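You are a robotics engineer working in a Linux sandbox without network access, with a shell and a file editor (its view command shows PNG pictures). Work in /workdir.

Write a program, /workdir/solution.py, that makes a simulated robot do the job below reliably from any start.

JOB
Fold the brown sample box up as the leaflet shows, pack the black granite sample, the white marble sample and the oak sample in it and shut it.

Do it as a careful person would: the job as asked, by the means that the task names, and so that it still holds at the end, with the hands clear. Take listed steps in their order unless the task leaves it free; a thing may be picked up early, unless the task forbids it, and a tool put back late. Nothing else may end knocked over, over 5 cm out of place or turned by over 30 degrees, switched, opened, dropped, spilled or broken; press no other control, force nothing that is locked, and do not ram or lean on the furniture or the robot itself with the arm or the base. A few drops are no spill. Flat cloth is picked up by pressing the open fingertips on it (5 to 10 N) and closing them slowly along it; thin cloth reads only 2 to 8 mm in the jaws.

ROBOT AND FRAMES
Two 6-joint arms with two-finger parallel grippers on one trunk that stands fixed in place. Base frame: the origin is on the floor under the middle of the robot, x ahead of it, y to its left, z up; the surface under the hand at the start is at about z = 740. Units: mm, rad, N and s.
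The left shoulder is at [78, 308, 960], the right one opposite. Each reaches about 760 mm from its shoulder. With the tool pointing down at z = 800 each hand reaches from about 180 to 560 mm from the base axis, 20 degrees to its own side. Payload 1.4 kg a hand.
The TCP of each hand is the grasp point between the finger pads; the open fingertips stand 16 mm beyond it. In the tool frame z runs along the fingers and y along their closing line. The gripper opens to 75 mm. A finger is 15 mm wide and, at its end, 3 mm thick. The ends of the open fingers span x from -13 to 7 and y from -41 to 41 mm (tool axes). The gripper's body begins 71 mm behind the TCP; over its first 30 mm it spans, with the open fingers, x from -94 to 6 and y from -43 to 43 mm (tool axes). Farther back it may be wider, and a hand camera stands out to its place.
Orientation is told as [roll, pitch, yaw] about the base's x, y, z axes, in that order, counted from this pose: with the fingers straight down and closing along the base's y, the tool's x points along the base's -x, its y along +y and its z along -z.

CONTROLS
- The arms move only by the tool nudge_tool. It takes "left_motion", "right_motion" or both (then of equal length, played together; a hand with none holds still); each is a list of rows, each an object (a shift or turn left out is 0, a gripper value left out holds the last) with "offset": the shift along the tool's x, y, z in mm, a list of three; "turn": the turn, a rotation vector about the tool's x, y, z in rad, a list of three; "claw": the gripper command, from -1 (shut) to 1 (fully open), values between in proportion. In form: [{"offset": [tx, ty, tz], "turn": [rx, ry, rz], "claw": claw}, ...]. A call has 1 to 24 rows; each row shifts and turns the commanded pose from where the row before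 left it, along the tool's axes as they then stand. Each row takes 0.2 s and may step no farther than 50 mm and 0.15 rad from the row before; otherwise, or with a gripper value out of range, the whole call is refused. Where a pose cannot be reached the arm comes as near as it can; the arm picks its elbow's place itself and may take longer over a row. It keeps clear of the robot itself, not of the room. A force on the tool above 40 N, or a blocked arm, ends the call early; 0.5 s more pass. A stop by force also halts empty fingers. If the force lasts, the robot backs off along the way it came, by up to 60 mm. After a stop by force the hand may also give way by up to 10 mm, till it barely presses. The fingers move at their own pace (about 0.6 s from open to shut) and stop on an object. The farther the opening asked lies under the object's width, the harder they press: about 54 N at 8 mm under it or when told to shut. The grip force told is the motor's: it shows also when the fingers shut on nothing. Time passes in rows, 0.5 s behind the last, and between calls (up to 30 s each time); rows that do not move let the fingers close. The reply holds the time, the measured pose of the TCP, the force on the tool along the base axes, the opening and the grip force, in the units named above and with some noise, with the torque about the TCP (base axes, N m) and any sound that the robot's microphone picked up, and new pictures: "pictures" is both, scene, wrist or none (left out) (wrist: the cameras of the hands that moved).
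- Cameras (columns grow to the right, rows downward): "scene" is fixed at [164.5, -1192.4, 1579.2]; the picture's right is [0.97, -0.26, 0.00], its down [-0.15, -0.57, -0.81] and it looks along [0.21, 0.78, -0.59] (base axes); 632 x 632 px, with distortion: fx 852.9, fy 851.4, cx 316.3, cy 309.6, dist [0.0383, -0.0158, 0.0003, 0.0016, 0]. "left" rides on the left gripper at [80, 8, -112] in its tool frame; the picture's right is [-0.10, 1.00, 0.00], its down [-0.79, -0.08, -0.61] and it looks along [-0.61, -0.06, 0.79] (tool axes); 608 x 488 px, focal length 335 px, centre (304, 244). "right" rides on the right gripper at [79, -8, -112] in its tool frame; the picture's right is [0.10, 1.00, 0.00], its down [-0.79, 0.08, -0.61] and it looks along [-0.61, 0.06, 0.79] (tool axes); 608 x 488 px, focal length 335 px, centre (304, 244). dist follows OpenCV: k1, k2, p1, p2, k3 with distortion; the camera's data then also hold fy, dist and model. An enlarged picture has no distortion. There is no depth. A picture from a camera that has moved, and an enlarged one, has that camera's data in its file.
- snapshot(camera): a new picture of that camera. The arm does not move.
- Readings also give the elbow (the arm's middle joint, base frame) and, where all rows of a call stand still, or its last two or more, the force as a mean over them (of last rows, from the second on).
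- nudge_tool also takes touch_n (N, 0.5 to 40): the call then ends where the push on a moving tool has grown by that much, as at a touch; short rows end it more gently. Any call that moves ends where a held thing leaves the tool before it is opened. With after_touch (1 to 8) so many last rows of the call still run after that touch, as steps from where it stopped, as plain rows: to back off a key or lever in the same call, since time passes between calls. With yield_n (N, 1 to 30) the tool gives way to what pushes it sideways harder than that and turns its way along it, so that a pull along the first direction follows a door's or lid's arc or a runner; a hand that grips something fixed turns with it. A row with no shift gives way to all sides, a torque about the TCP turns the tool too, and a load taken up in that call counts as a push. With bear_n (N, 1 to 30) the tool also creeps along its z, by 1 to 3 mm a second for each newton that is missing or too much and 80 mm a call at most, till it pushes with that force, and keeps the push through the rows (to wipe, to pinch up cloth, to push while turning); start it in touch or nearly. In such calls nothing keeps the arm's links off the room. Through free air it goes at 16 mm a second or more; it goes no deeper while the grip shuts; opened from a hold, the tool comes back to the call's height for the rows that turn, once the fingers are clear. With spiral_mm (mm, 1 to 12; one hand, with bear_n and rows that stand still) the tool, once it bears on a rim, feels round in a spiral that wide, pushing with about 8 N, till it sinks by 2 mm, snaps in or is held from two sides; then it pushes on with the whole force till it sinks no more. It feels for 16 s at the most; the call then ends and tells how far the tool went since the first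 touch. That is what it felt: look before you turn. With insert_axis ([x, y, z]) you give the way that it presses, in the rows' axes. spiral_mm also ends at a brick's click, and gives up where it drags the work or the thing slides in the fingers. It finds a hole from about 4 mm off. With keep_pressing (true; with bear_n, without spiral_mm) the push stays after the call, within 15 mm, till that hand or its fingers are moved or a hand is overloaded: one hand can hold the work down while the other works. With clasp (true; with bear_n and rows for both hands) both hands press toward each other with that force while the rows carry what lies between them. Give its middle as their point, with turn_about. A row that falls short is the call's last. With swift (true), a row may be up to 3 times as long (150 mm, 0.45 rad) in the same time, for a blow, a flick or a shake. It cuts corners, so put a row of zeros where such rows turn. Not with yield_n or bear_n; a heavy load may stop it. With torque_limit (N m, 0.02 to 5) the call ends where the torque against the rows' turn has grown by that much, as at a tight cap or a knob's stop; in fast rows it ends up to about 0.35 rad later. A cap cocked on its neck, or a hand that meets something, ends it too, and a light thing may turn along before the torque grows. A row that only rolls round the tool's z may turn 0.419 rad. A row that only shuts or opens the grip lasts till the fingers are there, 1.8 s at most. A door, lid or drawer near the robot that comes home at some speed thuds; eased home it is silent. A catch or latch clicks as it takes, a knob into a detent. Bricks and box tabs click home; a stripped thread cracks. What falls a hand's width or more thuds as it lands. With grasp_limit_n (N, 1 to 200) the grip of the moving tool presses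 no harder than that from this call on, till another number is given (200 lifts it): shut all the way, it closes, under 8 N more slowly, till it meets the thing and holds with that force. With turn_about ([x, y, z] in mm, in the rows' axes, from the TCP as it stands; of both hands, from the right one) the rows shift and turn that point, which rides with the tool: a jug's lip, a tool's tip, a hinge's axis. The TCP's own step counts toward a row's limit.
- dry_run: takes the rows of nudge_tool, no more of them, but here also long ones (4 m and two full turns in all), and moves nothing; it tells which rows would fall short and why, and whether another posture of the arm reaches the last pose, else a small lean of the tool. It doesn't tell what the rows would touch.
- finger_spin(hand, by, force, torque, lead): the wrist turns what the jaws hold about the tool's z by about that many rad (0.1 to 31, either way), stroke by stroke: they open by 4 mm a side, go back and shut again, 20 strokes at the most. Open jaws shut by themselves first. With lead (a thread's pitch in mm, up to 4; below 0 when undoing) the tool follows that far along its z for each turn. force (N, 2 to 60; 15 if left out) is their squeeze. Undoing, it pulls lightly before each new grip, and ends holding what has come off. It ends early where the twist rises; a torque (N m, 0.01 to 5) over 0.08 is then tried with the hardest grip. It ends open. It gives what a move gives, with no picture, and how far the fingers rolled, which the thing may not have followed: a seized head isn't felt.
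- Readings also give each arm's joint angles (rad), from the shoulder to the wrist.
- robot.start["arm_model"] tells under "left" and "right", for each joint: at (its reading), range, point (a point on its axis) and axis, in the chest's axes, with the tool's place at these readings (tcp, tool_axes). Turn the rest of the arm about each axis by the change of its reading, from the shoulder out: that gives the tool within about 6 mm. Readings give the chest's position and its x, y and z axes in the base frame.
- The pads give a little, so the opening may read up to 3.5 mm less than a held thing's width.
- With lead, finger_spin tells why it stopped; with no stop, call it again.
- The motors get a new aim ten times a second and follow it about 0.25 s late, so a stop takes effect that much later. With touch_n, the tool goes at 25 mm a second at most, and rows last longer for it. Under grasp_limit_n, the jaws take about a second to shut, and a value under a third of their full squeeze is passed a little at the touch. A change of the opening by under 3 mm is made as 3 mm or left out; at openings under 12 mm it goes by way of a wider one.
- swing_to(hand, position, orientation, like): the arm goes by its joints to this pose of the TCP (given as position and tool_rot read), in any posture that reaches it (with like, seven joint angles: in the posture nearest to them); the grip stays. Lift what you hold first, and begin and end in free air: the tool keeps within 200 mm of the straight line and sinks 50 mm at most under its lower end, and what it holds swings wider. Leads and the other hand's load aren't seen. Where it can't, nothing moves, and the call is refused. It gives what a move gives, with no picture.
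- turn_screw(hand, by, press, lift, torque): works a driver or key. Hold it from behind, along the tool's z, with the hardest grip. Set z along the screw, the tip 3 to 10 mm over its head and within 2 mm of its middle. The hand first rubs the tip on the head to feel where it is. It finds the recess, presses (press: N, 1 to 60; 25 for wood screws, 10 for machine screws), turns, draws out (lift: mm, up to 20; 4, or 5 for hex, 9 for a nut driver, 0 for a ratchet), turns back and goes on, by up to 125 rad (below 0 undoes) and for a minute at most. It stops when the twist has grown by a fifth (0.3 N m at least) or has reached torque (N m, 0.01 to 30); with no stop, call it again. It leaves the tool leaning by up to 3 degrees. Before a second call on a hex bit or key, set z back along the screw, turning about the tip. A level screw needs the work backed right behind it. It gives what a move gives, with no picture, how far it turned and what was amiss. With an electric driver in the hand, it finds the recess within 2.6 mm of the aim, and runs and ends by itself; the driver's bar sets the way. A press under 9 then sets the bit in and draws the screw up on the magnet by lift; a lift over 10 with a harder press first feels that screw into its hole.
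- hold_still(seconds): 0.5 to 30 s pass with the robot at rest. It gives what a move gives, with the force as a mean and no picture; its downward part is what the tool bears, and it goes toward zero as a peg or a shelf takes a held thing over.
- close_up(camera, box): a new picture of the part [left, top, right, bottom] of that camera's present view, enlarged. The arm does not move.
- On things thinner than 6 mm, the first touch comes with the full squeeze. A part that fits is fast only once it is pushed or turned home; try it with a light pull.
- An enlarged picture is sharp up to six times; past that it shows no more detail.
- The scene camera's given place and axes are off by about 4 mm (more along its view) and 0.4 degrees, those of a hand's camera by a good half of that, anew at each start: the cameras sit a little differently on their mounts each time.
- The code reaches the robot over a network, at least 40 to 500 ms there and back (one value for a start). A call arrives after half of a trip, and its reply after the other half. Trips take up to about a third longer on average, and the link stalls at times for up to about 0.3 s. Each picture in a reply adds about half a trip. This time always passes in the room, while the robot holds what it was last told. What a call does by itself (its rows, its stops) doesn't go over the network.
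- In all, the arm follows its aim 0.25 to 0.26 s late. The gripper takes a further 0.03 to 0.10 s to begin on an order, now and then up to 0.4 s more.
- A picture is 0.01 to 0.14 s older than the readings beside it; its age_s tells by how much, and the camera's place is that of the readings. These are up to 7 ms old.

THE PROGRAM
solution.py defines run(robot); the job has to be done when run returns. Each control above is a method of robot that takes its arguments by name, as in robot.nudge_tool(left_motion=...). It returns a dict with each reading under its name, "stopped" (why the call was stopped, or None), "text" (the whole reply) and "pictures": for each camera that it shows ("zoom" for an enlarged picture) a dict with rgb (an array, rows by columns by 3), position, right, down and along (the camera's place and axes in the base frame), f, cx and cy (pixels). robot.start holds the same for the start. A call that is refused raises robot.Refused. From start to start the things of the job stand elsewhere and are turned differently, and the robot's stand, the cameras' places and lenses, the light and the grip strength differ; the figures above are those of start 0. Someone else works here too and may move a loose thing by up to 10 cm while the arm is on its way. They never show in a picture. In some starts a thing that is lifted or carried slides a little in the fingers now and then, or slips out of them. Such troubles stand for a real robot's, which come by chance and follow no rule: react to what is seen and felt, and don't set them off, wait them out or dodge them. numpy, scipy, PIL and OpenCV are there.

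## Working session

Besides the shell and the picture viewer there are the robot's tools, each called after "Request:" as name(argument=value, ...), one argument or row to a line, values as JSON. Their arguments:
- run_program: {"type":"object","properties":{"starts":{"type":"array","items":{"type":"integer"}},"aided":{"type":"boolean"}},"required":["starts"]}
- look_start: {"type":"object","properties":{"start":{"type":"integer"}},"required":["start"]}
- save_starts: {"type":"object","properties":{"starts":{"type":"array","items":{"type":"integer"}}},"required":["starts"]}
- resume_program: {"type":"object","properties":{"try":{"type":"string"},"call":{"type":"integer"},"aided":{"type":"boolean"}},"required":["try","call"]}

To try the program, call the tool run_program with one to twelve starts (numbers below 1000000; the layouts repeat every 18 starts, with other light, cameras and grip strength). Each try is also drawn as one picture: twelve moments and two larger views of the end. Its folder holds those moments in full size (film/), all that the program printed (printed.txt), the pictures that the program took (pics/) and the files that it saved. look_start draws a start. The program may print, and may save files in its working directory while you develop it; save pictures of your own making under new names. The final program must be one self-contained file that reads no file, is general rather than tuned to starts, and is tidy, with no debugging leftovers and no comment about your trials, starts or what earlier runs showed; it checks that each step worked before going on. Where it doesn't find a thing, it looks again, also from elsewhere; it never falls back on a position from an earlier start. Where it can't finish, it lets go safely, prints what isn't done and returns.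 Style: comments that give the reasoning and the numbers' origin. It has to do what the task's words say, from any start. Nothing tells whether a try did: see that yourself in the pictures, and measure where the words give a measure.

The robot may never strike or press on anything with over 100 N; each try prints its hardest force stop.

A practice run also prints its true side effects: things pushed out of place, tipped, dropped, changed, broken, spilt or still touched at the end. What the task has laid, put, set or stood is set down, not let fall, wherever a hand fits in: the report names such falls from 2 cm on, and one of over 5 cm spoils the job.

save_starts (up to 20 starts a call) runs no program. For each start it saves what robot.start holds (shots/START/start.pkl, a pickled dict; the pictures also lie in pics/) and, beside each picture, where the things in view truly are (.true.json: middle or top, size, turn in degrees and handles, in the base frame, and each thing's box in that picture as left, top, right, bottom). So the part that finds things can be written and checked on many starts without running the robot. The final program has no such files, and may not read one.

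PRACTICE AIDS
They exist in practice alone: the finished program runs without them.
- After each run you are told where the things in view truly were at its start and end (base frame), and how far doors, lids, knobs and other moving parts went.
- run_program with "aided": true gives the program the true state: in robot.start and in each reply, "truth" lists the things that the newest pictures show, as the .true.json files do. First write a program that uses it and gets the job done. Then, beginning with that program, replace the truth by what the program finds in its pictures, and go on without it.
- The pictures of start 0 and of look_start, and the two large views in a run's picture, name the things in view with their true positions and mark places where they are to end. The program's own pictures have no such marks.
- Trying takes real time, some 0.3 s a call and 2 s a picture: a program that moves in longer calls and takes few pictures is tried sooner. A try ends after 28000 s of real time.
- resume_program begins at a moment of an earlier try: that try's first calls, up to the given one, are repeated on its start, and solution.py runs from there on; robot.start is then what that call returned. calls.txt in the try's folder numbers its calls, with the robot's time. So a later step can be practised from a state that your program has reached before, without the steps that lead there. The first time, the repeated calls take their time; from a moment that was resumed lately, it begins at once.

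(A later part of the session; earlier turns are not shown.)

```bash
cd /workdir && cat src/d_box.py src/e_vis.py
```

```text
# ---------------------------------------------------------------- the box
# Box frame: origin on the table under the middle of the base, y toward the front wall, x away from the robot.
CARD = 3.0
SHAPES = {  # name: parent, middle of the crease, way out from it, outline; all as they lie in the flat blank
    "base": (None, (0, 0), (0, 1), [(-91.5, -81.5), (91.5, -81.5), (91.5, 81.5), (-91.5, 81.5)]),
    "front": ("base", (0, 81.5), (0, 1), [(-92.5, 81.5), (92.5, 81.5), (92.5, 128.5), (-92.5, 128.5)]),
    "top": ("front", (0, 128.5), (0, 1), [(-88.2, 128.5), (88.2, 128.5), (88.2, 135.5), (-88.2, 135.5)]),
    "inner": ("top", (0, 135.5), (0, 1), [(-88.2, 135.5), (88.2, 135.5), (85.4, 181.3), (-85.4, 181.3)]),
    "back": ("base", (0, -81.5), (0, -1), [(-91, -128.5), (91, -128.5), (91, -81.5), (-91, -81.5)]),
    "lid": ("back", (0, -128.5), (0, -1), [(-86.8, -281.8), (86.8, -281.8), (86.8, -128.5), (-86.8, -128.5)]),
    "flap": ("lid", (0, -281.8), (0, -1), [(-70, -319.6), (70, -319.6), (81.5, -281.8), (-81.5, -281.8)]),
    "far side": ("base", (91.5, 0), (1, 0), [(91.5, -78.5), (138, -78.5), (138, 78.5), (91.5, 78.5)]),
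    "far front ear": ("far side", (115, 78), (0, 1), [(94.6, 78), (136, 78), (136, 119), (126, 138.8), (94.6, 138.8)]),
    "far back ear": ("far side", (115, -78), (0, -1), [(94.6, -131.5), (126, -131.5), (136, -112.5), (136, -78), (94.6, -78)]),
    "far wing": ("lid", (86.5, -205), (1, 0), [(86.5, -275), (125, -259.8), (125, -177.3), (119.3, -165.6), (110.3, -150.5),
                                               (102, -140.5), (93.3, -135.2), (86.5, -135)]),
}
for _name, (_parent, _at, _out, _outline) in list(SHAPES.items()):
    if "far" in _name:
        SHAPES[_name.replace("far", "near")] = (_parent.replace("far", "near"), (-_at[0], _at[1]), (-_out[0], _out[1]),
                                                [(-x, y) for x, y in _outline[::-1]])


class Panel:
    """A panel's own axes: u out from its crease, v along the crease, w the way it folds (the face inside the box)."""

    def __init__(self, name):
        self.parent, at, out, outline = SHAPES[name]
        self.at = A([*at, CARD / 2])
        self.axes = np.c_[A([*out, 0.0]), A([-out[1], out[0], 0.0]), EZ]
        self.outline = (A(outline) - at) @ self.axes[:2, :2]
        self.lo, self.hi = self.outline.min(0), self.outline.max(0)
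        self.length = self.hi[0]


PANELS = {name: Panel(name) for name in SHAPES}
NAMES = list(PANELS)
SIDES, WINGS = ("far side", "near side"), ("far wing", "near wing")
EARS = ("far back ear", "near back ear", "far front ear", "near front ear")
LATCHED = {"front": 89.4, "top": 88, "inner": 91.5, "far side": 89, "near side": 89, "far front ear": 90, "near front ear": 90}


class Box:
    """Where the box stands (x, y, turn in degrees) and how far each crease is folded."""

    def __init__(self, pose, angles=None):
        self.pose = A(pose, float)
        self.angles = {name: 0.0 for name in PANELS} | (angles or {})
        self.o, self.R = A([pose[0], pose[1], TABLE]), Rz(pose[2])
        self.frames = {}
        for name, panel in PANELS.items():
            if panel.parent:
                o, R = self.frames[panel.parent]
                parent = PANELS[panel.parent]
                o, R = o + R @ ((panel.at - parent.at) @ parent.axes), R @ parent.axes.T
            else:
                o, R = self.o + panel.at, self.R
            self.frames[name] = o, R @ panel.axes @ Ry(-self.angles[name])
        self.origins, self.axes = (A(part) for part in zip(*self.frames.values()))

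    def folded(self, angles):
        return Box(self.pose, self.angles | angles)

    def at(self, x, y, z=0.0):
        return self.o + self.R @ [x, y, z]

    def on(self, name, u, v=0.0, w=0.0):
        o, R = self.frames[name]
        return o + R @ [u, v, w]

    def blocks(self, without=()):
        """The panels that stand up from the table."""
        out = []
        for name, panel in PANELS.items():
            if name not in without and self.on(name, panel.length)[2] > TABLE + 8:
                out.append(block(self.on(name, *(panel.lo + panel.hi) / 2), [*(panel.hi - panel.lo) / 2, CARD / 2], self.frames[name][1]))
        return out


# ---------------------------------------------------------------- pictures
# Corners of a finger, from the middle of its tip's inner edge, and the gripper's body in the right hand's picture.
FINGER_HULL = A([(6.5, 0, 0), (6.5, 3, 0), (-6.2, 0, 0), (-93, 0, -67), (6.5, 0, -87), (6.5, 22, -65), (6.5, 26, -90)])
BODY_IN_PICTURE = A([(15, 372), (285, 358), (295, 400), (500, 400), (500, 488), (15, 488)])
PLATE_POINTS = pose_grid(range(-156, 165, 20), range(-420, 421, 20), (800, 850))
CARD_OVER_TABLE = 0.565  # in log(red / blue); a camera's colour cast shifts both alike


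class Camera:
    """A hand's camera at a posture of its arm."""

    def __init__(self, rig, h, q):
        self.arm, self.mate = rig.arms[h], rig.arms[other(h)]
        self.q, self.width, self.mate_q, self.mate_width = q, self.arm.width, self.mate.q, self.mate.width
        self.f, self.centre = self.arm.f, self.arm.centre
        self.place()

    def place(self):
        """Place the camera by the arm's calibration as it now is, and mark what the robot itself hides."""
        self.tip, R = self.arm.true(self.q)
        self.p, self.R = self.arm.camera(self.tip, R)
        self.home = self.p, self.R
        hidden = np.zeros(self.arm.shape, np.uint8)
        cv2.fillPoly(hidden, [BODY_IN_PICTURE if self.arm.side < 0 else BODY_IN_PICTURE * [-1, 1] + [608, 0]], 1)
        for side in (1, -1):
            corners = self.project(self.tip + ((FINGER_HULL + [0, self.width / 2, 0]) * [1, side, 1]) @ R.T)
            cv2.fillConvexPoly(hidden, cv2.convexHull(corners.astype(np.int32)), 1)
        for centre, radius in zip(*self.mate.balls(self.mate_q, self.mate_width)):
            depth = (centre - self.p) @ self.R[:, 2]
            if depth > 30:
                cv2.circle(hidden, self.project(centre).astype(int), int((radius + 5) * self.f / depth), 1, -1)
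        ahead = PLATE_POINTS[(PLATE_POINTS - self.p) @ self.R[:, 2] > 10]
        if len(ahead):
            cv2.fillConvexPoly(hidden, cv2.convexHull(self.project(ahead).astype(np.int32)), 1)
        self.open = 1 - cv2.dilate(hidden, np.ones((13, 13), np.uint8))

    def project(self, P):
        d = (P - self.p) @ self.R
        return self.centre + self.f * d[..., :2] / np.maximum(d[..., 2:], 5)

    def at(self, field, P):
        """A field's pixels at points of the room; 0 outside the picture."""
        u, v = np.moveaxis(np.clip(self.project(P), -1, 2000).astype(int), -1, 0)
        inside = (u > 0) & (v > 0) & (u < field.shape[1]) & (v < field.shape[0])
        return field[v * inside, u * inside] * inside.reshape(inside.shape + (1,) * (field.ndim - 2))

    def move(self, shift, turn):
        self.p, self.R = self.tip + shift + rv(turn) @ (self.p - self.tip), rv(turn) @ self.R


class View(Camera):
    """A picture from a hand's camera, taken now."""

    def __init__(self, rig, h):
        self.rgb = rig.call("snapshot", camera=h)["pictures"][h]["rgb"]
        super().__init__(rig, h, rig.arms[h].q + rig.arms[h].lag)

    def place(self):
        super().place()
        colour = cv2.GaussianBlur(self.rgb.astype(np.float32), (0, 0), 0.7) + 8
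        red, green, blue = np.moveaxis(colour, -1, 0)
        # In strong light the red channel is full before the others; card and table both have green^2 = 1.12 red blue.
        red = np.where(red > 256, np.maximum(red, green * green / blue / 1.12), red)
        self.light = green
        self.warmth = np.log(red / blue) - self.arm.cast[0]
        self.green = cv2.GaussianBlur(np.log(green * green / red / blue), (0, 0), 2) - self.arm.cast[1]
        self.brown = red - blue * math.exp(self.arm.cast[0])
        self.card = np.clip((self.warmth - CARD_OVER_TABLE / 2) / 0.12, -1, 1) * self.open
        self.table = (np.abs(self.warmth) < 0.25) & (self.green > -0.045) & (self.open > 0)


def placed(poses, P):
    """Points of a thing at the origin, for each of a stack of poses (x, y, degrees)."""
    flat = P.reshape(-1, 3) @ np.swapaxes(rots(EZ, poses[:, 2]), 1, 2) + (poses * [1, 1, 0])[:, None]
    return flat.reshape(len(poses), *P.shape)


def search(parts, poses, step, size):
    """The pose at which outlines best part a colour from its surroundings, from coarse to fine, and its score.

    parts: (view, field that is +1 on the colour and -1 off it, outline points, their outward normals).
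    """
    while True:
        score = 0
        for view, field, P, N in parts:
            k = max(1, int(step / 6))
            points = np.vstack([P[::k] - step * N[::k], P[::k] + step * N[::k]])
            signs = np.repeat([k, -k], len(points) // 2)
            score = score + np.concatenate([view.at(field, placed(some, points)) @ signs
                                            for some in np.array_split(poses, 1 + len(poses) // 1000)])
        if step < 4:
            return poses[score.argmax()], score.max()
        step /= 2
        near = pose_grid(*[(-1, 0, 1)] * 3) * [step, step, math.degrees(step / size)]
        poses = np.unique((poses[np.argsort(-score)[:int(4 * step)], None] + near).reshape(-1, 3).round(3), axis=0)


# ---------------------------------------------------------------- seeing the box
def edge_points():
    """Every 6 mm round each panel: the panel, the panel whose crease this is (0 at a cut edge), place, outward normal."""
    rows = []
    for k, (name, panel) in enumerate(PANELS.items()):
        creases = [(j, p) for j, p in enumerate(PANELS.values()) if p.parent == name or (j == k and p.parent)]
        for a, b in zip(panel.outline, np.roll(panel.outline, -1, 0)):
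            length, t = np.linalg.norm(b - a), unit(b - a)
            n = A([t[1], -t[0]]) * np.sign(A([t[1], -t[0]]) @ (a - panel.outline.mean(0)))
            for s in np.linspace(3, length - 3, max(1, int(length / 6))):
                u, v = a + s * t
                crease = 0
                for j, p in creases:
                    uj, vj, _ = (panel.at + panel.axes @ [u, v, 0] - p.at) @ p.axes
                    if abs(uj) < 0.8 and p.lo[1] < vj < p.hi[1]:
                        crease = j
                tab = name == "inner" and n[0] > 0.9 and 33.5 < abs(v) < 67
                rows.append((k, crease, u + 3.2 * tab, v, 0, *n, 0))
    rows = A(rows)
    return rows[:, 0].astype(int), rows[:, 1].astype(int), rows[:, 2:5], rows[:, 5:]


def half_planes(outline):
    hull = cv2.convexHull(outline.astype(np.float32))[:, 0].astype(float)
    t = unit(np.roll(hull, -1, 0) - hull)
    n = np.c_[t[:, 1], -t[:, 0]]
    n *= np.sign(dot(n, hull - hull.mean(0)))[:, None]
    return np.resize(np.c_[n, -dot(n, hull)], (8, 3))


def lineage(name):
    return [name] + lineage(PANELS[name].parent) if PANELS[name].parent else []


EDGE_PANEL, EDGE_CREASE, EDGE_AT, EDGE_OUT = edge_points()
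ALL = np.full(len(NAMES), True)
BOUNDS = A([half_planes(panel.outline) for panel in PANELS.values()])
MOVES_WITH = A([[crease in lineage(name) for crease in NAMES] for name in NAMES])


def first_hit(box, eye, P, own):
    """How far along the rays from the eye to P (1 at P) a panel other than their own is met; inf if none is."""
    e = np.einsum("kij,ki->kj", box.axes, eye - box.origins)[:, None]
    d = (P - eye) @ box.axes
    t = -e[..., 2] / (d[..., 2] + 1e-9)
    hit = e + t[..., None] * d
    hit[..., 2] = 1
    inside = ((hit @ np.swapaxes(BOUNDS, 1, 2)).max(-1) < 0.5) & (t > 0)
    inside[own, np.arange(len(P))] = False
    return np.where(inside, t, np.inf).min(0)


class Edges:
    """The edge points of some panels (a mask) as a view should show them."""

    def __init__(self, view, box, panels=ALL):
        i = np.nonzero(panels[EDGE_PANEL])[0]
        self.view, self.box, self.panel = view, box, EDGE_PANEL[i]
        axes = box.axes[self.panel]
        middle = box.origins[self.panel] + np.einsum("nij,nj->ni", axes, EDGE_AT[i])
        self.N, normal, ray = np.einsum("nij,nj->ni", axes, EDGE_OUT[i]), axes[..., 2], middle - view.p
        aside = unit(cross(cross(normal, self.N), ray))
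        aside *= np.sign(dot(aside, self.N))[:, None]
        self.backed = first_hit(box, view.p, middle + 5 * aside, self.panel) < np.inf
        # Against the table the brown ends with the face that is turned to the camera, for a cut edge is dark.
        dark_line = self.backed & (dot(self.N, ray) < 0)
        self.P = middle - (CARD / 2 * np.sign(dot(normal, ray)) * ~dark_line)[:, None] * normal
        self.uv = view.project(self.P)
        self.n = unit(view.project(self.P + aside) - self.uv)
        self.within = A([self.P - 3 * self.N, self.P - 3 * self.N - 3 * aside])
        covered = first_hit(box, view.p, self.P - aside, self.panel) < 1 - 4 / np.linalg.norm(ray, axis=1)
        crease = EDGE_CREASE[i] > 0
        self.seen = ~covered & ~(crease & self.backed) & (view.at(view.open, self.P + 3 * aside) > 0) & (view.at(view.open, self.P - 3 * aside) > 0)

    def match(self, reach):
        """For the seen points: the strongest step in brown within reach (pixels), and how far out it lies."""
        uv, n, view = self.uv[self.seen], self.n[self.seen], self.view
        s = np.arange(-reach - 1, reach + 1.01, 0.5)
        q = (uv[:, None] + s[:, None] * n[:, None] - 0.5)[..., ::-1].transpose(2, 0, 1)
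        backed = self.backed[self.seen, None]
        value = np.where(backed, *(map_coordinates(field, q, order=1, mode="nearest") for field in (view.light, view.brown)))
        step, s = (value[:, :-4] - value[:, 4:]) / (value.max(1, keepdims=True).clip(0) + 25), s[2:-2]
        step = np.where(backed, 0.7 * np.abs(step), step) * map_coordinates(view.open, q, order=0)[:, 2:-2]
        step *= 1 - 0.3 * (s / reach) ** 2
        best = step.max(1)
        w = np.maximum(0, step - 0.6 * best[:, None]) * (np.abs(s - s[step.argmax(1)][:, None]) < 2)
        return best, dot(w, s) / (w.sum(1) + 1e-9)

    def support(self, reach=2.5):
        """For each point: up to 1 where the picture shows the edge, below 0 where it doesn't or shows no card."""
        out = 2.0 * np.minimum(self.view.at(self.view.card, self.within).max(0), 0)
        out[self.seen] += np.clip(self.match(reach)[0] / 0.08 - 1, -1, 1)
        return out

    def slopes(self):
        """How the seen points move outward in the picture with the box's pose and creases, and with the camera's place."""
        view, box = self.view, self.box
        P, uv, normal = self.P[self.seen], self.uv[self.seen], self.n[self.seen]
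        G = np.c_[normal * view.f, -dot(normal, uv - view.centre)] @ view.R.T / ((P - view.p) @ view.R[:, 2:])
        creases = dot(cross(P[:, None] - box.origins, G[:, None]), -box.axes[..., 1]) * MOVES_WITH[self.panel[self.seen]]
        return np.c_[G[:, :2], np.radians(np.c_[cross(P - box.o, G)[:, 2], creases])], -np.c_[G, cross(P - view.tip, G)]

    def noise(self):
        return np.where(self.backed[self.seen], 3.0, 1.0)


def refine(views, box, spread, slack, reaches=(6, 4, 3, 2.5, 2.5), panels=ALL):
    """Fit the box to the pictures' edges (Gauss-Newton). Gives the box and the information matrix of the pictures.

    spread: how far its pose and its angles may be off; slack: how far each camera may be. The cameras stay where it puts them.
    """
    prior = np.concatenate([spread, *slack]) ** -2.0
    x, n = np.zeros(len(prior)), len(spread)
    start = np.r_[box.pose, list(box.angles.values())]
    for reach in reaches:
        H, g = np.zeros((len(x), len(x))), -prior * x
        for k, view in enumerate(views):
            e = Edges(view, box, panels)
            strength, off = e.match(reach)
            J = np.zeros((len(off), len(x)))
            J[:, :n], J[:, n + 6 * k:n + 6 * k + 6] = e.slopes()
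            w = (strength > 0.07) / (e.noise() ** 2 + (off / max(0.6, reach / 4)) ** 2)
            H, g = H + (J.T * w) @ J, g + J.T @ (w * off)
        step = np.linalg.solve(H + np.diag(prior), g)
        x += step
        box = Box((start + x[:n])[:3], dict(zip(NAMES, (start + x[:n])[3:])))
        for k, view in enumerate(views):
            view.move(*step[n + 6 * k:n + 6 * k + 6].reshape(2, 3))
    return box, H


def viewpoints(rig, h, target, distances, blocks, steepest=45, n=2500):
    """Postures from which a hand's camera has the target in the part of its picture that the fingers leave free."""
    arm, rng = rig.arms[h], rig.rng
    ray = A([-sind(20), 0, cosd(20)])
    R = rots(EZ, rng.uniform(0, 360, n)) @ rots(EY, steepest * rng.uniform(0, 1, n) ** 0.5) @ rots(EZ, rng.uniform(0, 360, n)) @ DOWN @ Ry(20)
    eye = target - rng.uniform(*distances, (n, 1)) * (R @ ray)
    tip = eye - R @ arm.cam_p
    q, room = arm.ik(tip, R)
    q = q[(room > 0.1) & (tip[:, 2] > TABLE + 70) & (q[:, 1] > -0.43) & (q[:, 2] < 2.35)]
    return q[rig.gap(h, q, 75, (), [block([0, 0, TABLE], [2000, 2000, 30]), *blocks]) > 25]
```

```bash
cd /workdir && cat src/f_survey.py src/g_room.py src/h_track.py
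```

```text
# ---------------------------------------------------------------- the first look round
def rest_pose(rig, h):
    arm = rig.arms[h]
    return arm.ik(A([270, 380 * arm.side, 900.0]), Rz(20 * arm.side) @ DOWN)[0]


def park(rig, h, blocks):
    withdraw(rig, h)
    rig.travel(h, rest_pose(rig, h), blocks=blocks, rest=0)


def move_to(rig, h, q, claw, blocks, rest=1, stay=False):
    """Take an arm to a posture; the other arm makes room first if it is in the way, unless it is to stay."""
    withdraw(rig, h)
    if not stay and rig.gap(h, np.linspace(rig.arms[h].aim, q, 9)[2:], 75, fixed=False).min() < 15:
        if np.abs(rig.arms[other(h)].aim - rest_pose(rig, other(h))).max() > 0.1:
            park(rig, other(h), blocks)
    rig.travel(h, q, claw, blocks, rest)


def look_from(rig, h, postures, blocks=()):
    """A picture (in a list) from the first of these postures to which there is a way."""
    for q in postures:
        try:
            move_to(rig, h, q, 1.0, blocks, rest=2)
        except Failed:
            continue
        return [View(rig, h)]
    return []


def high_views(rig, h, aside):
    arm, views = rig.arms[h], []
    for inward, pitch in ((0, 0), (45, 0), (40, 28), (0, 28)):
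        turn = Rz(-arm.side * (inward + aside) - 8 * (h == "right"))
        q, room = arm.ik(arm.base + turn @ [255 + pitch, 0, 0] + np.arange(30, -60, -5)[:, None] * EZ, turn @ Ry(-pitch) @ DOWN)
        views += look_from(rig, h, [q[np.argmax(room > 0.05)]])
    return views


def close_views(rig, h, box, taken):
    """Pictures of the blank from postures that differ as much as they can from one another."""
    views = []
    beyond = [block([footprint(box)[:, 0].max() + 510, 0, TABLE], [500, 2000, 270])]
    for y in (60, -40, -200, 60, -120, 0):
        q = viewpoints(rig, h, box.at(0, y), (230, 340), beyond)
        if len(q):
            apart = np.linalg.norm((q[:, None] - A([view.q for view in taken + views])) * [1, 1, 1, 1, 1.5, 0.6], axis=2).min(1)
            views += look_from(rig, h, q[np.argsort(-apart)[len(q) // 10:][:3]], beyond)
    return views


def colour_cast(views):
    """The table's warmth and green in one camera: it makes the lower of two peaks as far apart as table and card."""
    warmth, green = np.hstack([A([v.warmth, v.green])[:, (v.open > 0) & (v.light > 90)] for v in views])
    count = cv2.GaussianBlur(np.histogram(warmth, 200, (-0.5, 1.5))[0].astype(float), (1, 0), 0, sigmaY=3)[:, 0]
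    apart = round(100 * CARD_OVER_TABLE)
    table = (count[:-apart] * count[apart:]).argmax() / 100 - 0.495
    return A([table, np.percentile(green[np.abs(warmth - table) < 0.15], 70)])


def fingertips(views):
    """Where the open fingers' tips are (tool axes) and where they show: the fingers are what never looks brown."""
    brown, view, found = np.max([v.brown for v in views], axis=0), views[0], []
    R = view.arm.true(view.q)[1]
    for side in (1, -1):
        tip = A([4.8, side * (view.width / 2 + 2), 0])
        u, v = view.project(view.tip + R @ tip).astype(int)
        window = brown[v - 25:v + 30, u - 40:u + 40]
        if np.median(window) > 40:
            finger = window < 0.55 * np.median(window)
            labels = cv2.connectedComponents(finger.astype(np.uint8))[1]
            rows, columns = np.nonzero(labels == np.bincount(labels[finger], minlength=1).argmax())
            if rows.min() > 0:
                found.append((tip, A([u - 39.5 + columns[rows < rows.min() + 3].mean(), v - 25 + rows.min()])))
    return found


FLAT = np.r_[np.full(3, 1e-3), np.full(len(NAMES), 1e-3)]


def outline_parts(views, box, panels=ALL):
    """The box's outline against the table, in its own frame, for search()."""
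    parts = []
    for view in views:
        e = Edges(view, box, panels)
        parts.append((view, view.card, (e.P[~e.backed] - box.o) @ box.R + TABLE * EZ, e.N[~e.backed] @ box.R))
    return parts


def locate_camera(view, box, rough):
    """Move a view's camera to where the flat blank puts it. Gives how many edge points fit (0 if too few) and the information matrix."""
    if rough:
        poses = box.pose + pose_grid(range(-48, 49, 12), range(-48, 49, 12), range(-9, 10, 3))
        seen = Box(search(outline_parts([view], box), poses, 12, 200)[0])
        turn = math.radians(box.pose[2] - seen.pose[2]) * EZ
        view.move(box.o + rv(turn) @ (view.tip - seen.o) - view.tip, turn)
        refine([view], box, FLAT, [np.r_[15, 15, 15, 0.05, 0.05, 0.05]], (20, 14, 10))
    H = refine([view], box, FLAT, [np.r_[8, 8, 8, 0.03, 0.03, 0.03]], (7, 5, 3, 2.5, 2.5))[1]
    e = Edges(view, box)
    hits = e.support(1.5)[e.seen & ~e.backed] > 0
    return hits.sum() * (hits.sum() > (70 if rough else 40) and hits.mean() > 0.8), H[-6:, -6:]


def find_blank(views):
    """The blank's pose. From afar it looks much the same end for end, so both ways round are fitted closely."""
    parts = outline_parts(views, Box([400, 0, 0]))
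    first = search(parts, pose_grid(range(150, 701, 30), range(-500, 501, 30), range(-180, 180, 10)), 28, 200)[0]
    reverse = np.r_[Box(first).at(0, -135)[:2], first[2] - 180 * np.sign(first[2] + 1e-3)]
    second = search(parts, reverse + pose_grid(range(-60, 61, 15), range(-60, 61, 15), range(-10, 11, 5)), 14, 200)[0]
    fits = []
    for pose in (first, second):
        fits.append(sum(locate_camera(view, Box(pose), True)[0] for view in views))
        for view in views:
            view.place()
    return Box((first, second)[np.argmax(fits)]) if max(fits) else None


CAL_SIGMA = np.r_[np.radians([0.7, 1, 1, 2.2, 2, 2]), 2.3, 2.3, 2.3, np.radians([0.25] * 3), 0.5, 0.7, 0.7, 2.7, 2.7, 2.7, np.radians([0.45] * 3)]


def calibrate(rig, views, box, rough):
    """Fit both arms' joint offsets, sag and camera mounts, and the blank's pose, to where the blank puts the cameras."""
    tips = {h: fingertips([v for v in views if v.arm.name == h]) for h in HANDS}
    shots = []
    for view in views:
        fitting, H = locate_camera(view, box, rough)
        if fitting:
            scatter = np.linalg.inv(H + 1e-6 * np.eye(6)) + np.diag([0.6] * 3 + [0.002] * 3) ** 2
            shots.append((view, np.linalg.cholesky(np.linalg.inv(scatter)).T))

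    def misfit(x):
        cal, turn = dict(zip(HANDS, x[:-3].reshape(2, -1))), Rz(x[-1])
        out = []
        for view, weight in shots:
            arm = view.arm
            p, R = arm.camera(*arm.true(view.q, cal[arm.name]), cal[arm.name])
            p, R = (p - box.o - [*x[-3:-1], 0]) @ turn + box.o, turn.T @ R @ view.R.T
            out.append(weight @ np.r_[p + R @ (view.tip - view.p) - view.tip, logr(R)])
        for h in HANDS:
            p, R = rig.arms[h].camera(np.zeros(3), np.eye(3), cal[h])
            for tip, pixel in tips[h]:
                d = (tip - p) @ R
                out.append((views[0].centre + views[0].f * d[:2] / d[2] - pixel) / 1.2)
        return np.concatenate(out + [x[:-3] / np.tile(CAL_SIGMA, 2), x[-3:] / 50])
    fit = least_squares(misfit, np.r_[rig.arms["left"].cal, rig.arms["right"].cal, 0, 0, 0], loss="soft_l1", f_scale=2.0, x_scale=np.r_[CAL_SIGMA, CAL_SIGMA, 1, 1, 1], ftol=1e-4)
    rig.arms["left"].cal, rig.arms["right"].cal = fit.x[:-3].reshape(2, -1)
    for view in views:
        view.place()
    fitting = [view for (view, weight), misses in zip(shots, fit.fun[:6 * len(shots)].reshape(-1, 6)) if np.abs(misses).max() < 5]
    return Box(box.pose + fit.x[-3:]), fitting


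# ---------------------------------------------------------------- the table and what stands on it
CELL, CORNER, CELLS = 10.0, A([-200.0, -900.0]), (110, 160)
GRID = np.stack([*np.meshgrid(*(CORNER[i] + CELL * np.arange(CELLS[i]) for i in (0, 1)), indexing="ij"), np.full(CELLS, TABLE)], -1)


def depth_map(inside):
    """How far each cell of the table's plane lies inside a region (below 0: outside)."""
    a, b = (cv2.distanceTransform(m.astype(np.uint8), cv2.DIST_L2, 5) for m in (inside, ~inside))
    return CELL * (a - b - 0.5 * np.sign(a - b))


def look_up(field, P):
    return map_coordinates(field, np.moveaxis((P[..., :2] - CORNER) / CELL, -1, 0), order=1, mode="nearest")


def rectangle(half_x, half_y, step):
    """Points round a rectangle about the origin, and their outward normals."""
    P, N = [], []
    for axis, (along, across) in enumerate(((half_x, half_y), (half_y, half_x))):
        for side in (1, -1):
            normal = side * np.eye(3)[1 - axis]
            for t in np.linspace(-0.8, 0.8, round(2 * along / step)):
                P.append(t * along * np.eye(3)[axis] + across * normal)
                N.append(normal)
    return A(P), A(N)


def colour_field(view, kind):
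    """+1 where a picture has the colour of a kind of thing, -1 where it hasn't, 0 where it can't tell."""
    light = view.light / np.percentile(view.light[view.open > 0], 70)
    if kind == "oak":
        return np.clip((view.warmth - 0.73) / 0.08, -1, light > 0.5) * view.open
    grey, dark = (np.abs(view.warmth) < 0.25) & ~view.table, light < 0.6
    return np.where(grey, 2.0 * dark - 1 if kind == "black" else ~dark, -1) * view.open


def find_leaflet(views):
    """Blocks for the leaflet: a white board, 420 mm wide, that leans back from its foot to a height of 265 mm."""
    P, N = rectangle(80, 210, 10)
    lean = Ry(-64)
    P, N = (P[N[:, 0] < 1] + 80 * EX) @ lean.T + TABLE * EZ, N[N[:, 0] < 1] @ lean.T
    pose, score = search([(view, colour_field(view, "white"), P, N) for view in views],
                         pose_grid(range(300, 900, 30), range(-600, 601, 30), range(-60, 61, 10)), 28, 200)
    foot, R = A([*pose[:2], TABLE]), Rz(pose[2])
    return [block(foot + R @ lean @ [150, 0, -50], [150, 210, 50], R @ lean)] if score > len(P) else []


SAMPLES = ("black", "white", "oak")
SAMPLE_HALF, SAMPLE_THICK, BOARD = (30, 25), 20, 12


def find_sample(views, kind, places, foot=TABLE + BOARD):
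    """Pose of a sample near one of the places (x, y; 14 mm apart), or None."""
    P, N = rectangle(*SAMPLE_HALF, 6)
    low, top = P + foot * EZ, P + (foot + SAMPLE_THICK) * EZ
    fields = [(view, colour_field(view, kind)) for view in views]
    pose = search([(*pair, np.vstack([low, top]), np.vstack([N, N])) for pair in fields],
                  np.vstack([np.c_[places, np.full(len(places), turn)] for turn in range(0, 180, 30)]), 11, 45)[0]
    rings = placed(pose[None], A([top - 6 * N, (low + top) / 2 + 16 * N]))[0]
    in_sight = sum(view.at(view.open, rings).mean(1) for view in views)
    inside, outside = sum(view.at(field, rings).mean(1) for view, field in fields) / (in_sight + 1e-6)
    return pose if in_sight[0] > 0.6 and inside > 0.4 and outside < -0.3 else None


def around(centre, radius):
    places = pose_grid(*[np.arange(-radius, radius + 1, 14)] * 2)
    return centre[:2] + places[np.linalg.norm(places, axis=1) <= radius]


def map_table(rig, views, box):
    """Where the table is firm (within its edges) and where it is clear of other things."""
    seen, bare = (sum(view.at(field(view), GRID).astype(int) for view in views) for field in (lambda v: v.open, lambda v: v.table))
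    bare = (bare > 0.3 * seen).astype(np.uint8)
    blank = np.zeros_like(bare)
    for name, panel in PANELS.items():
        corners = A([box.on(name, *corner)[1::-1] for corner in panel.outline])
        cv2.fillPoly(blank, [np.round((corners - CORNER[::-1]) / CELL).astype(np.int32)], 1)
    cell = np.ones((3, 3), np.uint8)
    labels = cv2.connectedComponents(cv2.morphologyEx(cv2.morphologyEx(cv2.morphologyEx(bare, cv2.MORPH_OPEN, cell[1:, 1:]) * bare | blank, cv2.MORPH_CLOSE, cell), cv2.MORPH_OPEN, cell))[1]
    bare = labels == np.bincount(labels[blank > 0]).argmax()
    firm = np.zeros_like(blank)
    cv2.fillConvexPoly(firm, cv2.convexHull(np.argwhere(bare & (cv2.dilate(blank, cell) == 0))[:, ::-1].astype(np.int32)), 1)
    rig.firm = depth_map(firm > 0)
    rig.clear = depth_map(cv2.morphologyEx(firm * ~bare * (GRID[..., 0] > 180), cv2.MORPH_OPEN, np.ones((5, 5), np.uint8)) == 0)


# ---------------------------------------------------------------- keeping track of the box
SLACK = np.r_[1.5, 1.5, 1.5, np.radians([0.4, 0.4, 0.4])]
OWN_SLACK = np.r_[0.3, 0.3, 1.5, np.radians([0.3, 0.3, 0.1])]


def spread_of(loose, pose=(10, 10, 3)):
    return np.r_[pose, [(loose[name][1] - loose[name][0]) / 4 if name in loose else 1.0 for name in NAMES]]


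def agreement(views, box, panels):
    """How well the pictures show these panels' edges, and how much brown the whole box covers (25 pixels count as an edge point)."""
    score = 0
    for view in views:
        shape = np.zeros_like(view.open)
        for origin, axes, panel in zip(box.origins, box.axes, PANELS.values()):
            cv2.fillConvexPoly(shape, view.project(origin + panel.outline @ axes[:, :2].T).astype(np.int32), 1)
        score += Edges(view, box, panels).support().sum() + cv2.mean(view.card, shape)[0] * cv2.countNonZero(shape) / 25
    return score


def outline_share(view, box):
    """The share of the box's outline against the table that a picture shows where it should be."""
    e = Edges(view, box)
    hits = e.support()[e.seen & ~e.backed] > 0
    return (hits.sum() + 4) / (len(hits) + 5)


def fit_from(views, box, loose, reach, capture):
    """The box as the pictures show it, if it has slid by up to reach and its loose creases {name: (from, to)} have moved."""
    for view in views:
        view.p, view.R = view.home
    wide = [name for name in loose if np.ptp(loose[name]) > 45]
    known = ~MOVES_WITH[:, [NAMES.index(name) for name in wide]].any(1)
    step = max(6, reach / 8)
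    shifts, turns = np.arange(-reach, reach + 1, step), np.linspace(-1, 1, 2 * int(reach / step) + 1) * reach / 3
    pose = search(outline_parts(views, box, known), box.pose + pose_grid(shifts, shifts, turns), step, 150)[0]
    box = refine(views, Box(pose, box.angles), spread_of({}), [SLACK] * len(views), np.geomspace(capture, 3, 4).round(), known)[0]
    chained = [(PANELS[name].parent, name) for name in wide if PANELS[name].parent in wide]
    for names in chained + [(name,) for name in loose] * min(2, len(loose)):
        angles = pose_grid(*(np.arange(loose[name][0], loose[name][1] + 1, 3 if len(names) == 1 else 7) for name in names))
        box = max((box.folded(dict(zip(names, each))) for each in angles), key=lambda b: agreement(views, b, MOVES_WITH[:, NAMES.index(names[0])]))
    return refine(views, box, spread_of(loose), [SLACK] * len(views), (4, 3, 2.5, 2.5))[0]


def fit_box(views, expected, loose):
    """The best of several fits that search ever more widely, and the share of its outline that each picture shows."""
    fits = []
    for reach, capture, good in ((24, 6, 0.93), (48, 12, 0.85), (120, 9, 0.5), (240, 12, 0)):
        box = fit_from(views, expected, loose, reach, capture)
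        fits.append((box, [outline_share(view, box) for view in views], [(view.p, view.R) for view in views]))
        if min(fits[-1][1]) > good:
            break
    box, shares, cameras = max(fits, key=lambda fit: sum(fit[1]))
    for view, camera in zip(views, cameras):
        view.p, view.R = camera
    return box, shares


def information(camera, box):
    """What a picture tells of the box's pose and creases, given that the camera's own place is a little uncertain."""
    e = Edges(camera, box)
    J, K = (part / (2.5 * e.noise()[:, None]) for part in e.slopes())
    return J.T @ J - J.T @ K @ np.linalg.solve(K.T @ K + np.diag(SLACK ** -2), K.T @ J)


def doubt(H, loose):
    """How many times over the box is less well known than is needed: 1.5 mm, 0.6 degrees, and 1.5 degrees at a crease."""
    sigma = np.sqrt(np.diag(np.linalg.inv(H + np.diag(spread_of(loose) ** -2))))
    return np.log(np.maximum(1, sigma / np.r_[1.5, 1.5, 0.6, [1.5] * len(NAMES)])).sum()


def best_view(rig, box, views, loose):
    """A picture (in a list) from where it adds most to the others, for the least travel."""
    H = sum(information(view, box) for view in views)
    target = np.mean([box.o] + [box.on(name, PANELS[name].length / 2) for name in loose], axis=0)
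    still = [name for name, moves in zip(NAMES, MOVES_WITH[:, [NAMES.index(name) for name in loose]].any(1)) if not moves]
    blocks = box.blocks() + [part for t in np.linspace(0, 1, 5)
                             for part in box.folded({name: np.interp(t, (0, 1), loose[name]) for name in loose}).blocks(still)]
    options = []
    for h, arm in rig.arms.items():
        q = viewpoints(rig, h, target, (230, 400), blocks, 55)
        way = (np.abs(q - arm.aim) * PACE).max(1) + 500 * (rig.gap(h, q, 75, fixed=False) < 20)
        for k in np.argsort(way * rig.rng.uniform(0.3, 1, len(q)))[:25]:
            camera = Camera(rig, h, q[k])
            alike = any(np.linalg.norm(camera.p - view.p) < 100 for view in views)
            options.append((doubt(H + information(camera, box), loose) + way[k] / 1500 + alike, h, q[k]))
    for cost, h, q in sorted(options, key=lambda option: option[0])[:6]:
        for view in look_from(rig, h, [q], blocks):
            return [view]
    return []


def look(rig, expected, loose, hands=()):
    """Find out how the box stands after a move that should have left it as expected."""
    box, views = expected, [View(rig, h) for h in hands]
    for attempt in range(4):
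        views += best_view(rig, box, views, loose)
        if len(views) > 1:
            box, shares = fit_box(views, expected, loose)
            if min(shares) > 0.85 and doubt(sum(information(view, box) for view in views), loose) < 0.3 + 0.6 * len(loose):
                break
            if attempt and np.mean(shares) < 0.85:
                loose = {name: (max(0, angle - 22), angle + 22) for name, angle in expected.angles.items()
                         if name != "base" and not (rig.clicked and name in LATCHED)} | loose
    rig.box, rig.loose = Box(box.pose, expected.angles | {name: box.angles[name] for name in loose}), {}
    return rig.box


def glance(rig, h, loose):
    """A last look from the hand that hovers over its work: it finds the box as that hand's own fingers will meet it."""
    view = View(rig, h)
    box = refine([view], rig.box, spread_of({}, (2, 2, 0.5)), [OWN_SLACK], (12, 8, 5, 3, 2.5))[0]
    if outline_share(view, box) < 0.7 and not rig.rechecked:
        before = rig.box.pose
        rig.rechecked = np.linalg.norm((look(rig, rig.box, {}, [h]).pose - before) * [1, 1, 3]) < 6
        raise Moved
    rig.rechecked, rig.loose = False, loose
    rig.box = Box(box.pose, rig.box.angles)
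    return rig.box
```

```bash
cd /workdir && cat src/k_stance.py src/l_site.py src/n_pack.py src/w_flow.py
```

```text
# ---------------------------------------------------------------- choosing how to stand
def finger_edges(sides):
    """Points along the four edges of the fingers from the tips up (measured in close-ups): sides (1, -1) is the shut pair."""
    d = np.arange(0, 50.0, 0.5)
    thick = np.interp(d, [0, 26, 65], [3, 6.3, 20])
    return np.vstack([np.c_[x + 0 * d, s * thick, -d] for x in (6.5, -6.2 - 0.87 * d) for s in sides])


def lowest(R):
    """How far the middle of the fingertips stands over their lowest corner."""
    return 6.4 * np.abs(R[..., 2, 0]) + 3 * np.abs(R[..., 2, 1])


def against(box, name, u, v, R, sides=(1, -1)):
    """Where the shut fingertips are when they lie behind (u, v) of a panel and touch its outer face or its edge."""
    panel = PANELS[name]
    o, Rp = box.frames[name]
    P = finger_edges(sides) @ R.T @ Rp + [u, v, 0]
    behind = (P[:, 0] <= panel.length) & (P[:, 1] >= panel.lo[1]) & (P[:, 1] <= panel.hi[1])
    return box.on(name, u, v, -CARD / 2 - P[behind, 2].max())


def strain(rig, h, q, room, width, blocks=(), near=(), press=0):
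    """Cost of arm postures: joints near their limits, a nearly straight elbow, and little room to the body, the table and the panels."""
    floor = block([0, 0, TABLE - 50], [2000, 2000, 50])
    gap = np.minimum(rig.gap(h, q, width, (), blocks), rig.gap(h, q, width, (), [floor, *near], fingers=False))
    if press:
        gap = np.minimum(gap, rig.gap(h, rig.arms[h].pressing(q, press), width, ()) + 5)
    return (400 * np.maximum(0, 0.2 - room) + 2000 * np.maximum(0, 0.03 - room) + 70 * np.maximum(0, 1 - q[..., 2])
            + 2 * np.maximum(0, 15 - gap) + 20 * np.maximum(0, 3 - gap))


def whim(rig, n):
    """A little chance in the costs of n options, which grows with each setback: what has failed is then tried another way."""
    return 5 * min(rig.setbacks, 4) * rig.rng.uniform(0, 1, n)


def stance(rig, path, tools, own, spots, blocks, near, width=0.0, hold_width=60.0):
    """Choose the hand that works, which of the ways (path and tools, with their own costs) it takes, and where and how the other holds.

    blocks are kept clear of the working fingers too, near only of the rest of that hand.
    """
    spot, turn, tilt = pose_grid(range(len(spots)), range(0, 360, 15), (-30, -15, 0, 15, 30)).T
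    Rh = rots(EZ, turn) @ rots(EY, tilt) @ DOWN
    ph = spots[spot.astype(int)] + lowest(Rh)[:, None] * EZ
    own, best = own + whim(rig, len(own)), (math.inf,)
    for h in HANDS:
        arm, mate = rig.arms[h], rig.arms[other(h)]
        q, room = arm.ik(path, tools)
        ways = np.argsort(own + 400 * np.maximum(0, 0.2 - room.min(1)))[:80]
        q, cost = q[ways], own[ways] + strain(rig, h, q[ways], room[ways], width, blocks, near).max(1)
        qh, room = mate.ik(ph, Rh)
        holds = np.flatnonzero(room >= min(0.1, room.max()))
        hold = 0.3 * np.abs(tilt[holds]) + strain(rig, mate.name, qh[holds], room[holds], hold_width, [*blocks, *near], press=16)
        qh = A([qh[holds], mate.pressing(qh[holds], 16)])
        for i in np.argsort(cost)[:40]:
            fair, crowded = np.flatnonzero(cost[i] + hold < best[0]), np.zeros(len(holds))
            for posture in q[i]:
                if len(fair):
                    gap = rig.gap(mate.name, qh[:, fair], hold_width, [(posture, width)], fixed=False).min(0)
                    crowded[fair] = np.maximum(crowded[fair], 0.5 * np.maximum(0, 40 - gap) + 20 * np.maximum(0, 10 - gap))
                    fair = fair[cost[i] + hold[fair] + crowded[fair] < best[0]]
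            if len(fair):
                k = fair[np.argmin((hold + crowded)[fair])]
                best = cost[i] + hold[k] + crowded[k], h, ways[i], (ph[holds[k]], Rh[holds[k]])
    return best


def patch(box, name, us, vs):
    """Places on a flat panel for the holding hand."""
    return A([box.on(name, u, v, CARD / 2) for u in us for v in vs])


def leaning(e, lean, tilt, flip):
    """Jaws closing along e; the tool's top leans toward e by lean, and about e by tilt."""
    return rv(cross(EZ, e) * math.radians(lean)) @ rv(e * math.radians(tilt)) @ np.c_[cross(e * flip, -EZ), e * flip, -EZ]


def choose(rig, options, poses, cost, width, blocks=(), near=(), hands=HANDS, press=0):
    """The hand and the option whose poses strain the arm least."""
    table = [poses(*option) for option in options]
    p, R = A([[p for p, R in row] for row in table]), A([[R for p, R in row] for row in table])
    own, best = A([cost(*option) for option in options]) + whim(rig, len(options)), None
    for h in hands:
        q, room = rig.arms[h].ik(p, R)
        total = own + strain(rig, h, q, room, width, blocks, near, press).max(1)
        if best is None or total.min() < best[0]:
            best = total.min(), h, options[total.argmin()], q[total.argmin()]
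    return best


# ---------------------------------------------------------------- where to work
def footprint(box):
    return np.vstack([np.linspace(box.on(name, *a), box.on(name, *b), 2 + int(np.linalg.norm(b - a) / 30))[1:]
                      for name, panel in PANELS.items() for a, b in zip(panel.outline, np.roll(panel.outline, 1, 0))])


def job(hands, table, own, feet, press=0):
    """What a job costs for a stack of poses of the box. table: for each way to do it, the tool's poses in the box's frame."""
    def cost(rig, poses):
        p = placed(poses, A([[p for p, R in row] for row in table]))
        R = np.einsum("bij,okjl->bokil", rots(EZ, poses[:, 2]), A([[R for p, R in row] for row in table]))
        best = np.full(len(poses), 500.0)
        for h in hands:
            q, room = rig.arms[h].ik(p, R)
            rough = own + 400 * np.maximum(0, 0.2 - room).max(-1)
            fair = np.nonzero(rough < np.minimum(70, rough.min(1, keepdims=True) + 15))
            np.minimum.at(best, fair[0], own[fair[1]] + strain(rig, h, q[fair], room[fair], 70, press=press).max(-1))
        return best + 3 * np.maximum(0, 15 - look_up(rig.firm, placed(poses, feet)).min(1))
    return cost


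def stroke_job(name):
    o, Rp = Box([0, 0, 0]).frames[name]
    e = Rp[:, 0]
    options = [(v, tilt, flip) for v in (-15, 15) for tilt in (-10, 0, 10) for flip in (1, -1)]
    table = [[(o + v * Rp[:, 1] - 20 * e + flip * R[:, 1] * w / 2 + 2 * EZ, R)
              for R, w in ((leaning(e, 4, tilt, flip), 75), (leaning(e, -42, tilt, flip), 50))] for v, tilt, flip in options]
    return job(HANDS, table, A([0.9 * abs(tilt) for v, tilt, flip in options]), A([o - 35 * e, o - 10 * e]), 20)


def pack_job():
    options = [(tilt * flip, flip) for tilt in (0, -20) for flip in (1, -1)]
    table = [[(A([*place, TABLE + z]), leaning(EY, 0, *o)) for place, z in zip(PLACES, (10, 80, 80))] for o in options]
    return job(["left"], table, A([0.5 * abs(tilt) for tilt, flip in options]), A([[0, 0, TABLE]]))


def both_hands(x, y, turn, skew=(0, 0)):
    """A job for two hands: the ranges of the box's pose in which stance() finds room for both arms."""
    def cost(rig, poses):
        lo, hi = A([x, y, turn]).T
        skewed = poses - np.outer((poses[:, :2] - [350, 0]) @ skew, EZ)
        feet = placed(poses, pose_grid((-65, 65), (-80, 80), [TABLE]))
        return (np.abs(skewed - np.clip(skewed, lo, hi)) @ [1, 1, 3] + 0.07 * np.maximum(0, -80 - poses[:, 1])
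                + 3 * np.maximum(0, 10 - look_up(rig.firm, feet).min(1)))
    return cost


EARS_JOB = both_hands((350, 390), (-205, 30), (-11, -4), (0, 0.035))
ROLL_JOB = both_hands((300, 415), (-200, 60), (6, 14), (0.1, -0.03))
LID_JOB = both_hands((320, 430), (-200, 75), (0, 12))


def site(rig, box, job, later, turn, elsewhere):
    """The pose of the box, not far from its present one, from which a job (and if cheaply, the later ones) is best done."""
    edge = footprint(Box([0, 0, 0], box.angles))
    now = look_up(rig.clear, placed(box.pose[None], edge)).min()
    best = np.zeros(3)
    for steps in (pose_grid(range(-180, 181, 20), range(-360, 361, 30), np.arange(-90, 91, 7.5)), pose_grid((-10, 0, 10), range(-20, 21, 10), (-2.5, 0, 2.5))):
        d = best + (steps if turn else steps[steps[:, 2] == 0])
        cost = 0.03 * np.linalg.norm(d * [1, 1, 3], axis=1) + 8 * d.any(1) + 30 * elsewhere * (np.linalg.norm(d[:, :2], axis=1) < 30)
        for t in (1, 0.75, 0.5, 0.25):
            way = placed(box.pose + t * d, edge)
            cost = cost + 3 * np.maximum(0, 50 - look_up(rig.firm, way.mean(1)))
            cost = cost + 2 * np.maximum(0, (15 if t == 1 else min(now, 8)) - look_up(rig.clear, way).min(1)) * d.any(1)
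            d, cost = d[cost < cost.min() + 60], cost[cost < cost.min() + 60]
        for weight, limit, each in [(1, 500, job)] + [(0.3, 30, each) for each in later]:
            cost = cost + weight * np.minimum(each(rig, box.pose + d), limit)
            keep = np.argsort(cost)[:600]
            d, cost = d[keep], cost[keep]
        best = d[0]
    return box.pose + best


# ---------------------------------------------------------------- packing
PLACES = [(38, 24), (-38, 24), (0, -41)]


def seek_sample(rig, kind):
    """Look for a sample where it was lost, and then at one spot of the table after another."""
    spots = GRID[50:90:20, 40:140:20].reshape(-1, 3)
    spots, blocks = spots[look_up(rig.firm, spots) > -30], rig.box.blocks()
    for spot in [rig.lost_at, *spots[np.argsort(np.linalg.norm(spots - rig.lost_at, axis=1))]]:
        h, views = HANDS[int(spot[1] < -100)], []
        for _ in range(2):
            views += look_from(rig, h, viewpoints(rig, h, spot, (280, 450), blocks, 55)[:4], blocks)
        pose = find_sample(views, kind, around(spot, 224), TABLE + BOARD / 2) if views else None
        if pose is not None:
            return pose
    raise Failed("the %s sample isn't to be seen" % kind)


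def set_down(rig, h, over, put, blocks):
    """Carry what the hand holds over a place and lower it till it bears. Gives how much higher the hand stays than asked."""
    arm = rig.arms[h]
    withdraw(rig, h, 85)
    rig.travel(h, arm.ik(*above(arm, *over, 0))[0], blocks=blocks)
    arm.learn()
    if arm.width > 40:
        rig.go(h, *put, step=10)
    return rig.error(h)[2]


def pack(rig, kind):
    box, place = rig.box, PLACES[SAMPLES.index(kind)]
    sample = rig.samples.pop(kind) if kind in rig.samples else seek_sample(rig, kind)
    rig.lost_at = A([*sample[:2], TABLE])

    def poses(across, tilt, flip, end):
        R = leaning(Rz(sample[2] + 90 * across) @ EY, 0, tilt, flip)
        R1 = Rz(box.pose[2] + 180 * end - sample[2]) @ R
        p = A([*sample[:2], TABLE + 3 + lowest(R)])
        return [(p + 85 * EZ, R), (p, R), (box.at(*place, 80), R1), (box.at(*place, 1 + lowest(R)), R1)]
    options = [(across, tilt * flip, flip, end) for across in (0, 1) for tilt in range(-40, 11, 10) for flip in (1, -1) for end in (0, 1)]
    cost, h, option, q = choose(rig, options, poses, lambda across, tilt, flip, end: 25 * across + 0.5 * abs(tilt), 60, near=box.blocks())
    arm = rig.arms[h]
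    clear_of(rig, h, q, box.blocks())
    reach(rig, {h: (*poses(*option)[0], 1)}, box.blocks())
    seen = find_sample([View(rig, h)], kind, around(sample, 112))
    if seen is None:
        raise Moved
    seen[2] -= 180 * round((seen[2] - sample[2]) / 180)
    if np.linalg.norm(seen - sample) > 20:
        rig.samples[kind] = seen
        raise Moved
    sample = seen
    high, take, over, put = poses(*option)
    rig.go(h, take[0] + 38 * EZ, take[1], step=15)
    arm.learn()
    rig.go(h, *take, step=6)
    rig.go(h, take[0] + (rig.error(h)[2] + 4) * EZ, take[1])
    rig.play({h: [(arm.aim, -1, None)]}, rest=3, grasp_limit_n=200)
    if not 44 < arm.width < 64:
        raise Failed("the %s sample isn't in the jaws" % kind)
    rig.lost_at = (take[0] + put[0]) / 2
    inside = set_down(rig, h, over, put, box.blocks()) < 23
    if not inside:
        set_down(rig, h, high, take, box.blocks())
    if arm.width < 40:
        raise Failed("the %s sample has slipped out" % kind)
    rig.lost_at = arm.tip()
    rig.play({h: [(arm.aim, claw_of(arm.width + 10), None)]})
    withdraw(rig, h, 110)
    if not inside:
        raise Failed("the %s sample doesn't go down into the box" % kind)
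    glance(rig, h, {})
    find_sample([View(rig, h)], kind, around(put[0], 28), TABLE + CARD)
    rig.done.add(kind + " sample")


# ---------------------------------------------------------------- the job
def look_round(rig, aside):
    """Find the blank from on high and calibrate the arms on it. Gives the high views and all views, if they agree."""
    high = {}
    for h in HANDS[::-1]:
        arm = rig.arms[h]
        arm.cal, arm.cast = 0 * arm.cal, 0 * arm.cast
        high[h] = high_views(rig, h, aside)
        if not high[h]:
            return None
        arm.cast = colour_cast(high[h])
        for view in high[h]:
            view.place()
    overview = high["left"] + high["right"]
    box = find_blank(overview)
    if box is None:
        return None
    views = overview + [view for h in HANDS for view in close_views(rig, h, box, high[h])]
    for rough in (True, False):
        box, fitting = calibrate(rig, views, box, rough)
    rig.box = box
    return (overview, views) if all(sum(view.arm.name == h for view in fitting) >= 7 for h in HANDS) else None


def survey(rig):
    found = next(filter(None, (look_round(rig, aside) for aside in (0, -15, 15, -35))), None)
    if not found:
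        raise Failed("the flat box isn't to be seen")
    overview, views = found
    rig.blocks = find_leaflet(views)
    map_table(rig, views, rig.box)
    rig.lost_at = rig.box.o
    for kind in SAMPLES:
        places = around(rig.lost_at, 280) if rig.samples else GRID[(rig.clear < 20) & (rig.firm > -50)][::2, :2]
        pose = find_sample(overview, kind, places) if len(places) else None
        if pose is not None:
            rig.samples[kind], rig.lost_at = pose, A([*pose[:2], TABLE])


def open_steps(rig):
    """What is still to do, in the leaflet's order: (what, where it can be done, the move and its arguments)."""
    steps = [(side, stroke_job(side), stroke, side, 160, 12, 79) for side in SIDES]
    steps += [(ear, EARS_JOB, fold_ear, ear) for ear in EARS]
    steps += [("upright near side", EARS_JOB, carry, rig.box.pose, ["near side"])]
    steps += [("top", stroke_job("top"), stroke, "top", 90, 1, 9)]
    steps += [("upright far side", ROLL_JOB, carry, rig.box.pose, ["far side"])]
    steps = [] if rig.clicked else steps + [("front wall", ROLL_JOB, roll_front)]
    steps += [(wing, stroke_job(wing), stroke, wing, 158, 8, 85) for wing in WINGS]
    steps += [("flap", stroke_job("flap"), stroke, "flap", 90, 1, 22)]
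    steps += [("back wall", lambda *at: LID_JOB(*at) + pack_job()(*at), raise_lid)]
    steps += [(kind + " sample", pack_job(), pack, kind) for kind in SAMPLES]
    steps += [("lid", LID_JOB, shut_lid)]
    done = rig.done | {"upright " + side for side in SIDES if rig.box.angles[side] > 78.5}
    return [step for step in steps if step[0] not in done]


def do_step(rig, steps, moves):
    """The first of the steps, or the move of the box that it needs first. Tells whether it was such a move."""
    what, where, move, *arguments = steps[0]
    box, stuck = rig.box, rig.setbacks % 4 == 3 and not moves
    if (where(rig, box.pose[None])[0] > 10 or stuck) and moves < 2 and box.angles["back"] < 20:
        goal = site(rig, box, where, list(dict.fromkeys(step[1] for step in steps))[1:4], max(box.angles.values()) > 65, stuck)
        if (goal != box.pose).any():
            carry(rig, goal)
            return True
    move(rig, *arguments)
    return False


def let_go(rig):
    for h, arm in rig.arms.items():
        if arm.tip()[2] < TABLE + 70:
            rig.play({h: [(arm.ik(*arm.true())[0], claw_of(min(75, arm.width + 20)), None)]}, grasp_limit_n=200)
            withdraw(rig, h, 120)


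PATIENCE = 12


def work(rig):
    upset, moves, setbacks, furthest = False, 0, collections.Counter(), collections.Counter()
    while steps := open_steps(rig):
        what = steps[0][0]
        rig.setbacks = setbacks[what]
        if rig.setbacks == PATIENCE:
            raise Failed("%d tries in a row failed" % PATIENCE)
        try:
            if upset:
                let_go(rig)
                look(rig, rig.box, rig.loose, HANDS)
                upset = False
                continue
            if do_step(rig, steps, moves):
                moves += 1
                continue
        except Moved:
            pass
        except Failed as trouble:
            print("%s: %s" % (what, trouble))
            upset = True
        gained = what in rig.done or rig.box.angles.get(what, 0) > furthest[what] + 6
        if gained:
            furthest[what] = rig.box.angles.get(what, 0)
        setbacks[what], moves = 0 if gained else setbacks[what] + 1, 0


def finish(rig):
    for attempt in range(3):
        try:
            let_go(rig)
            for h in HANDS:
                park(rig, h, rig.box.blocks() if rig.box else [])
            return
        except Failed as trouble:
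            print("drawing back: %s" % trouble)
```

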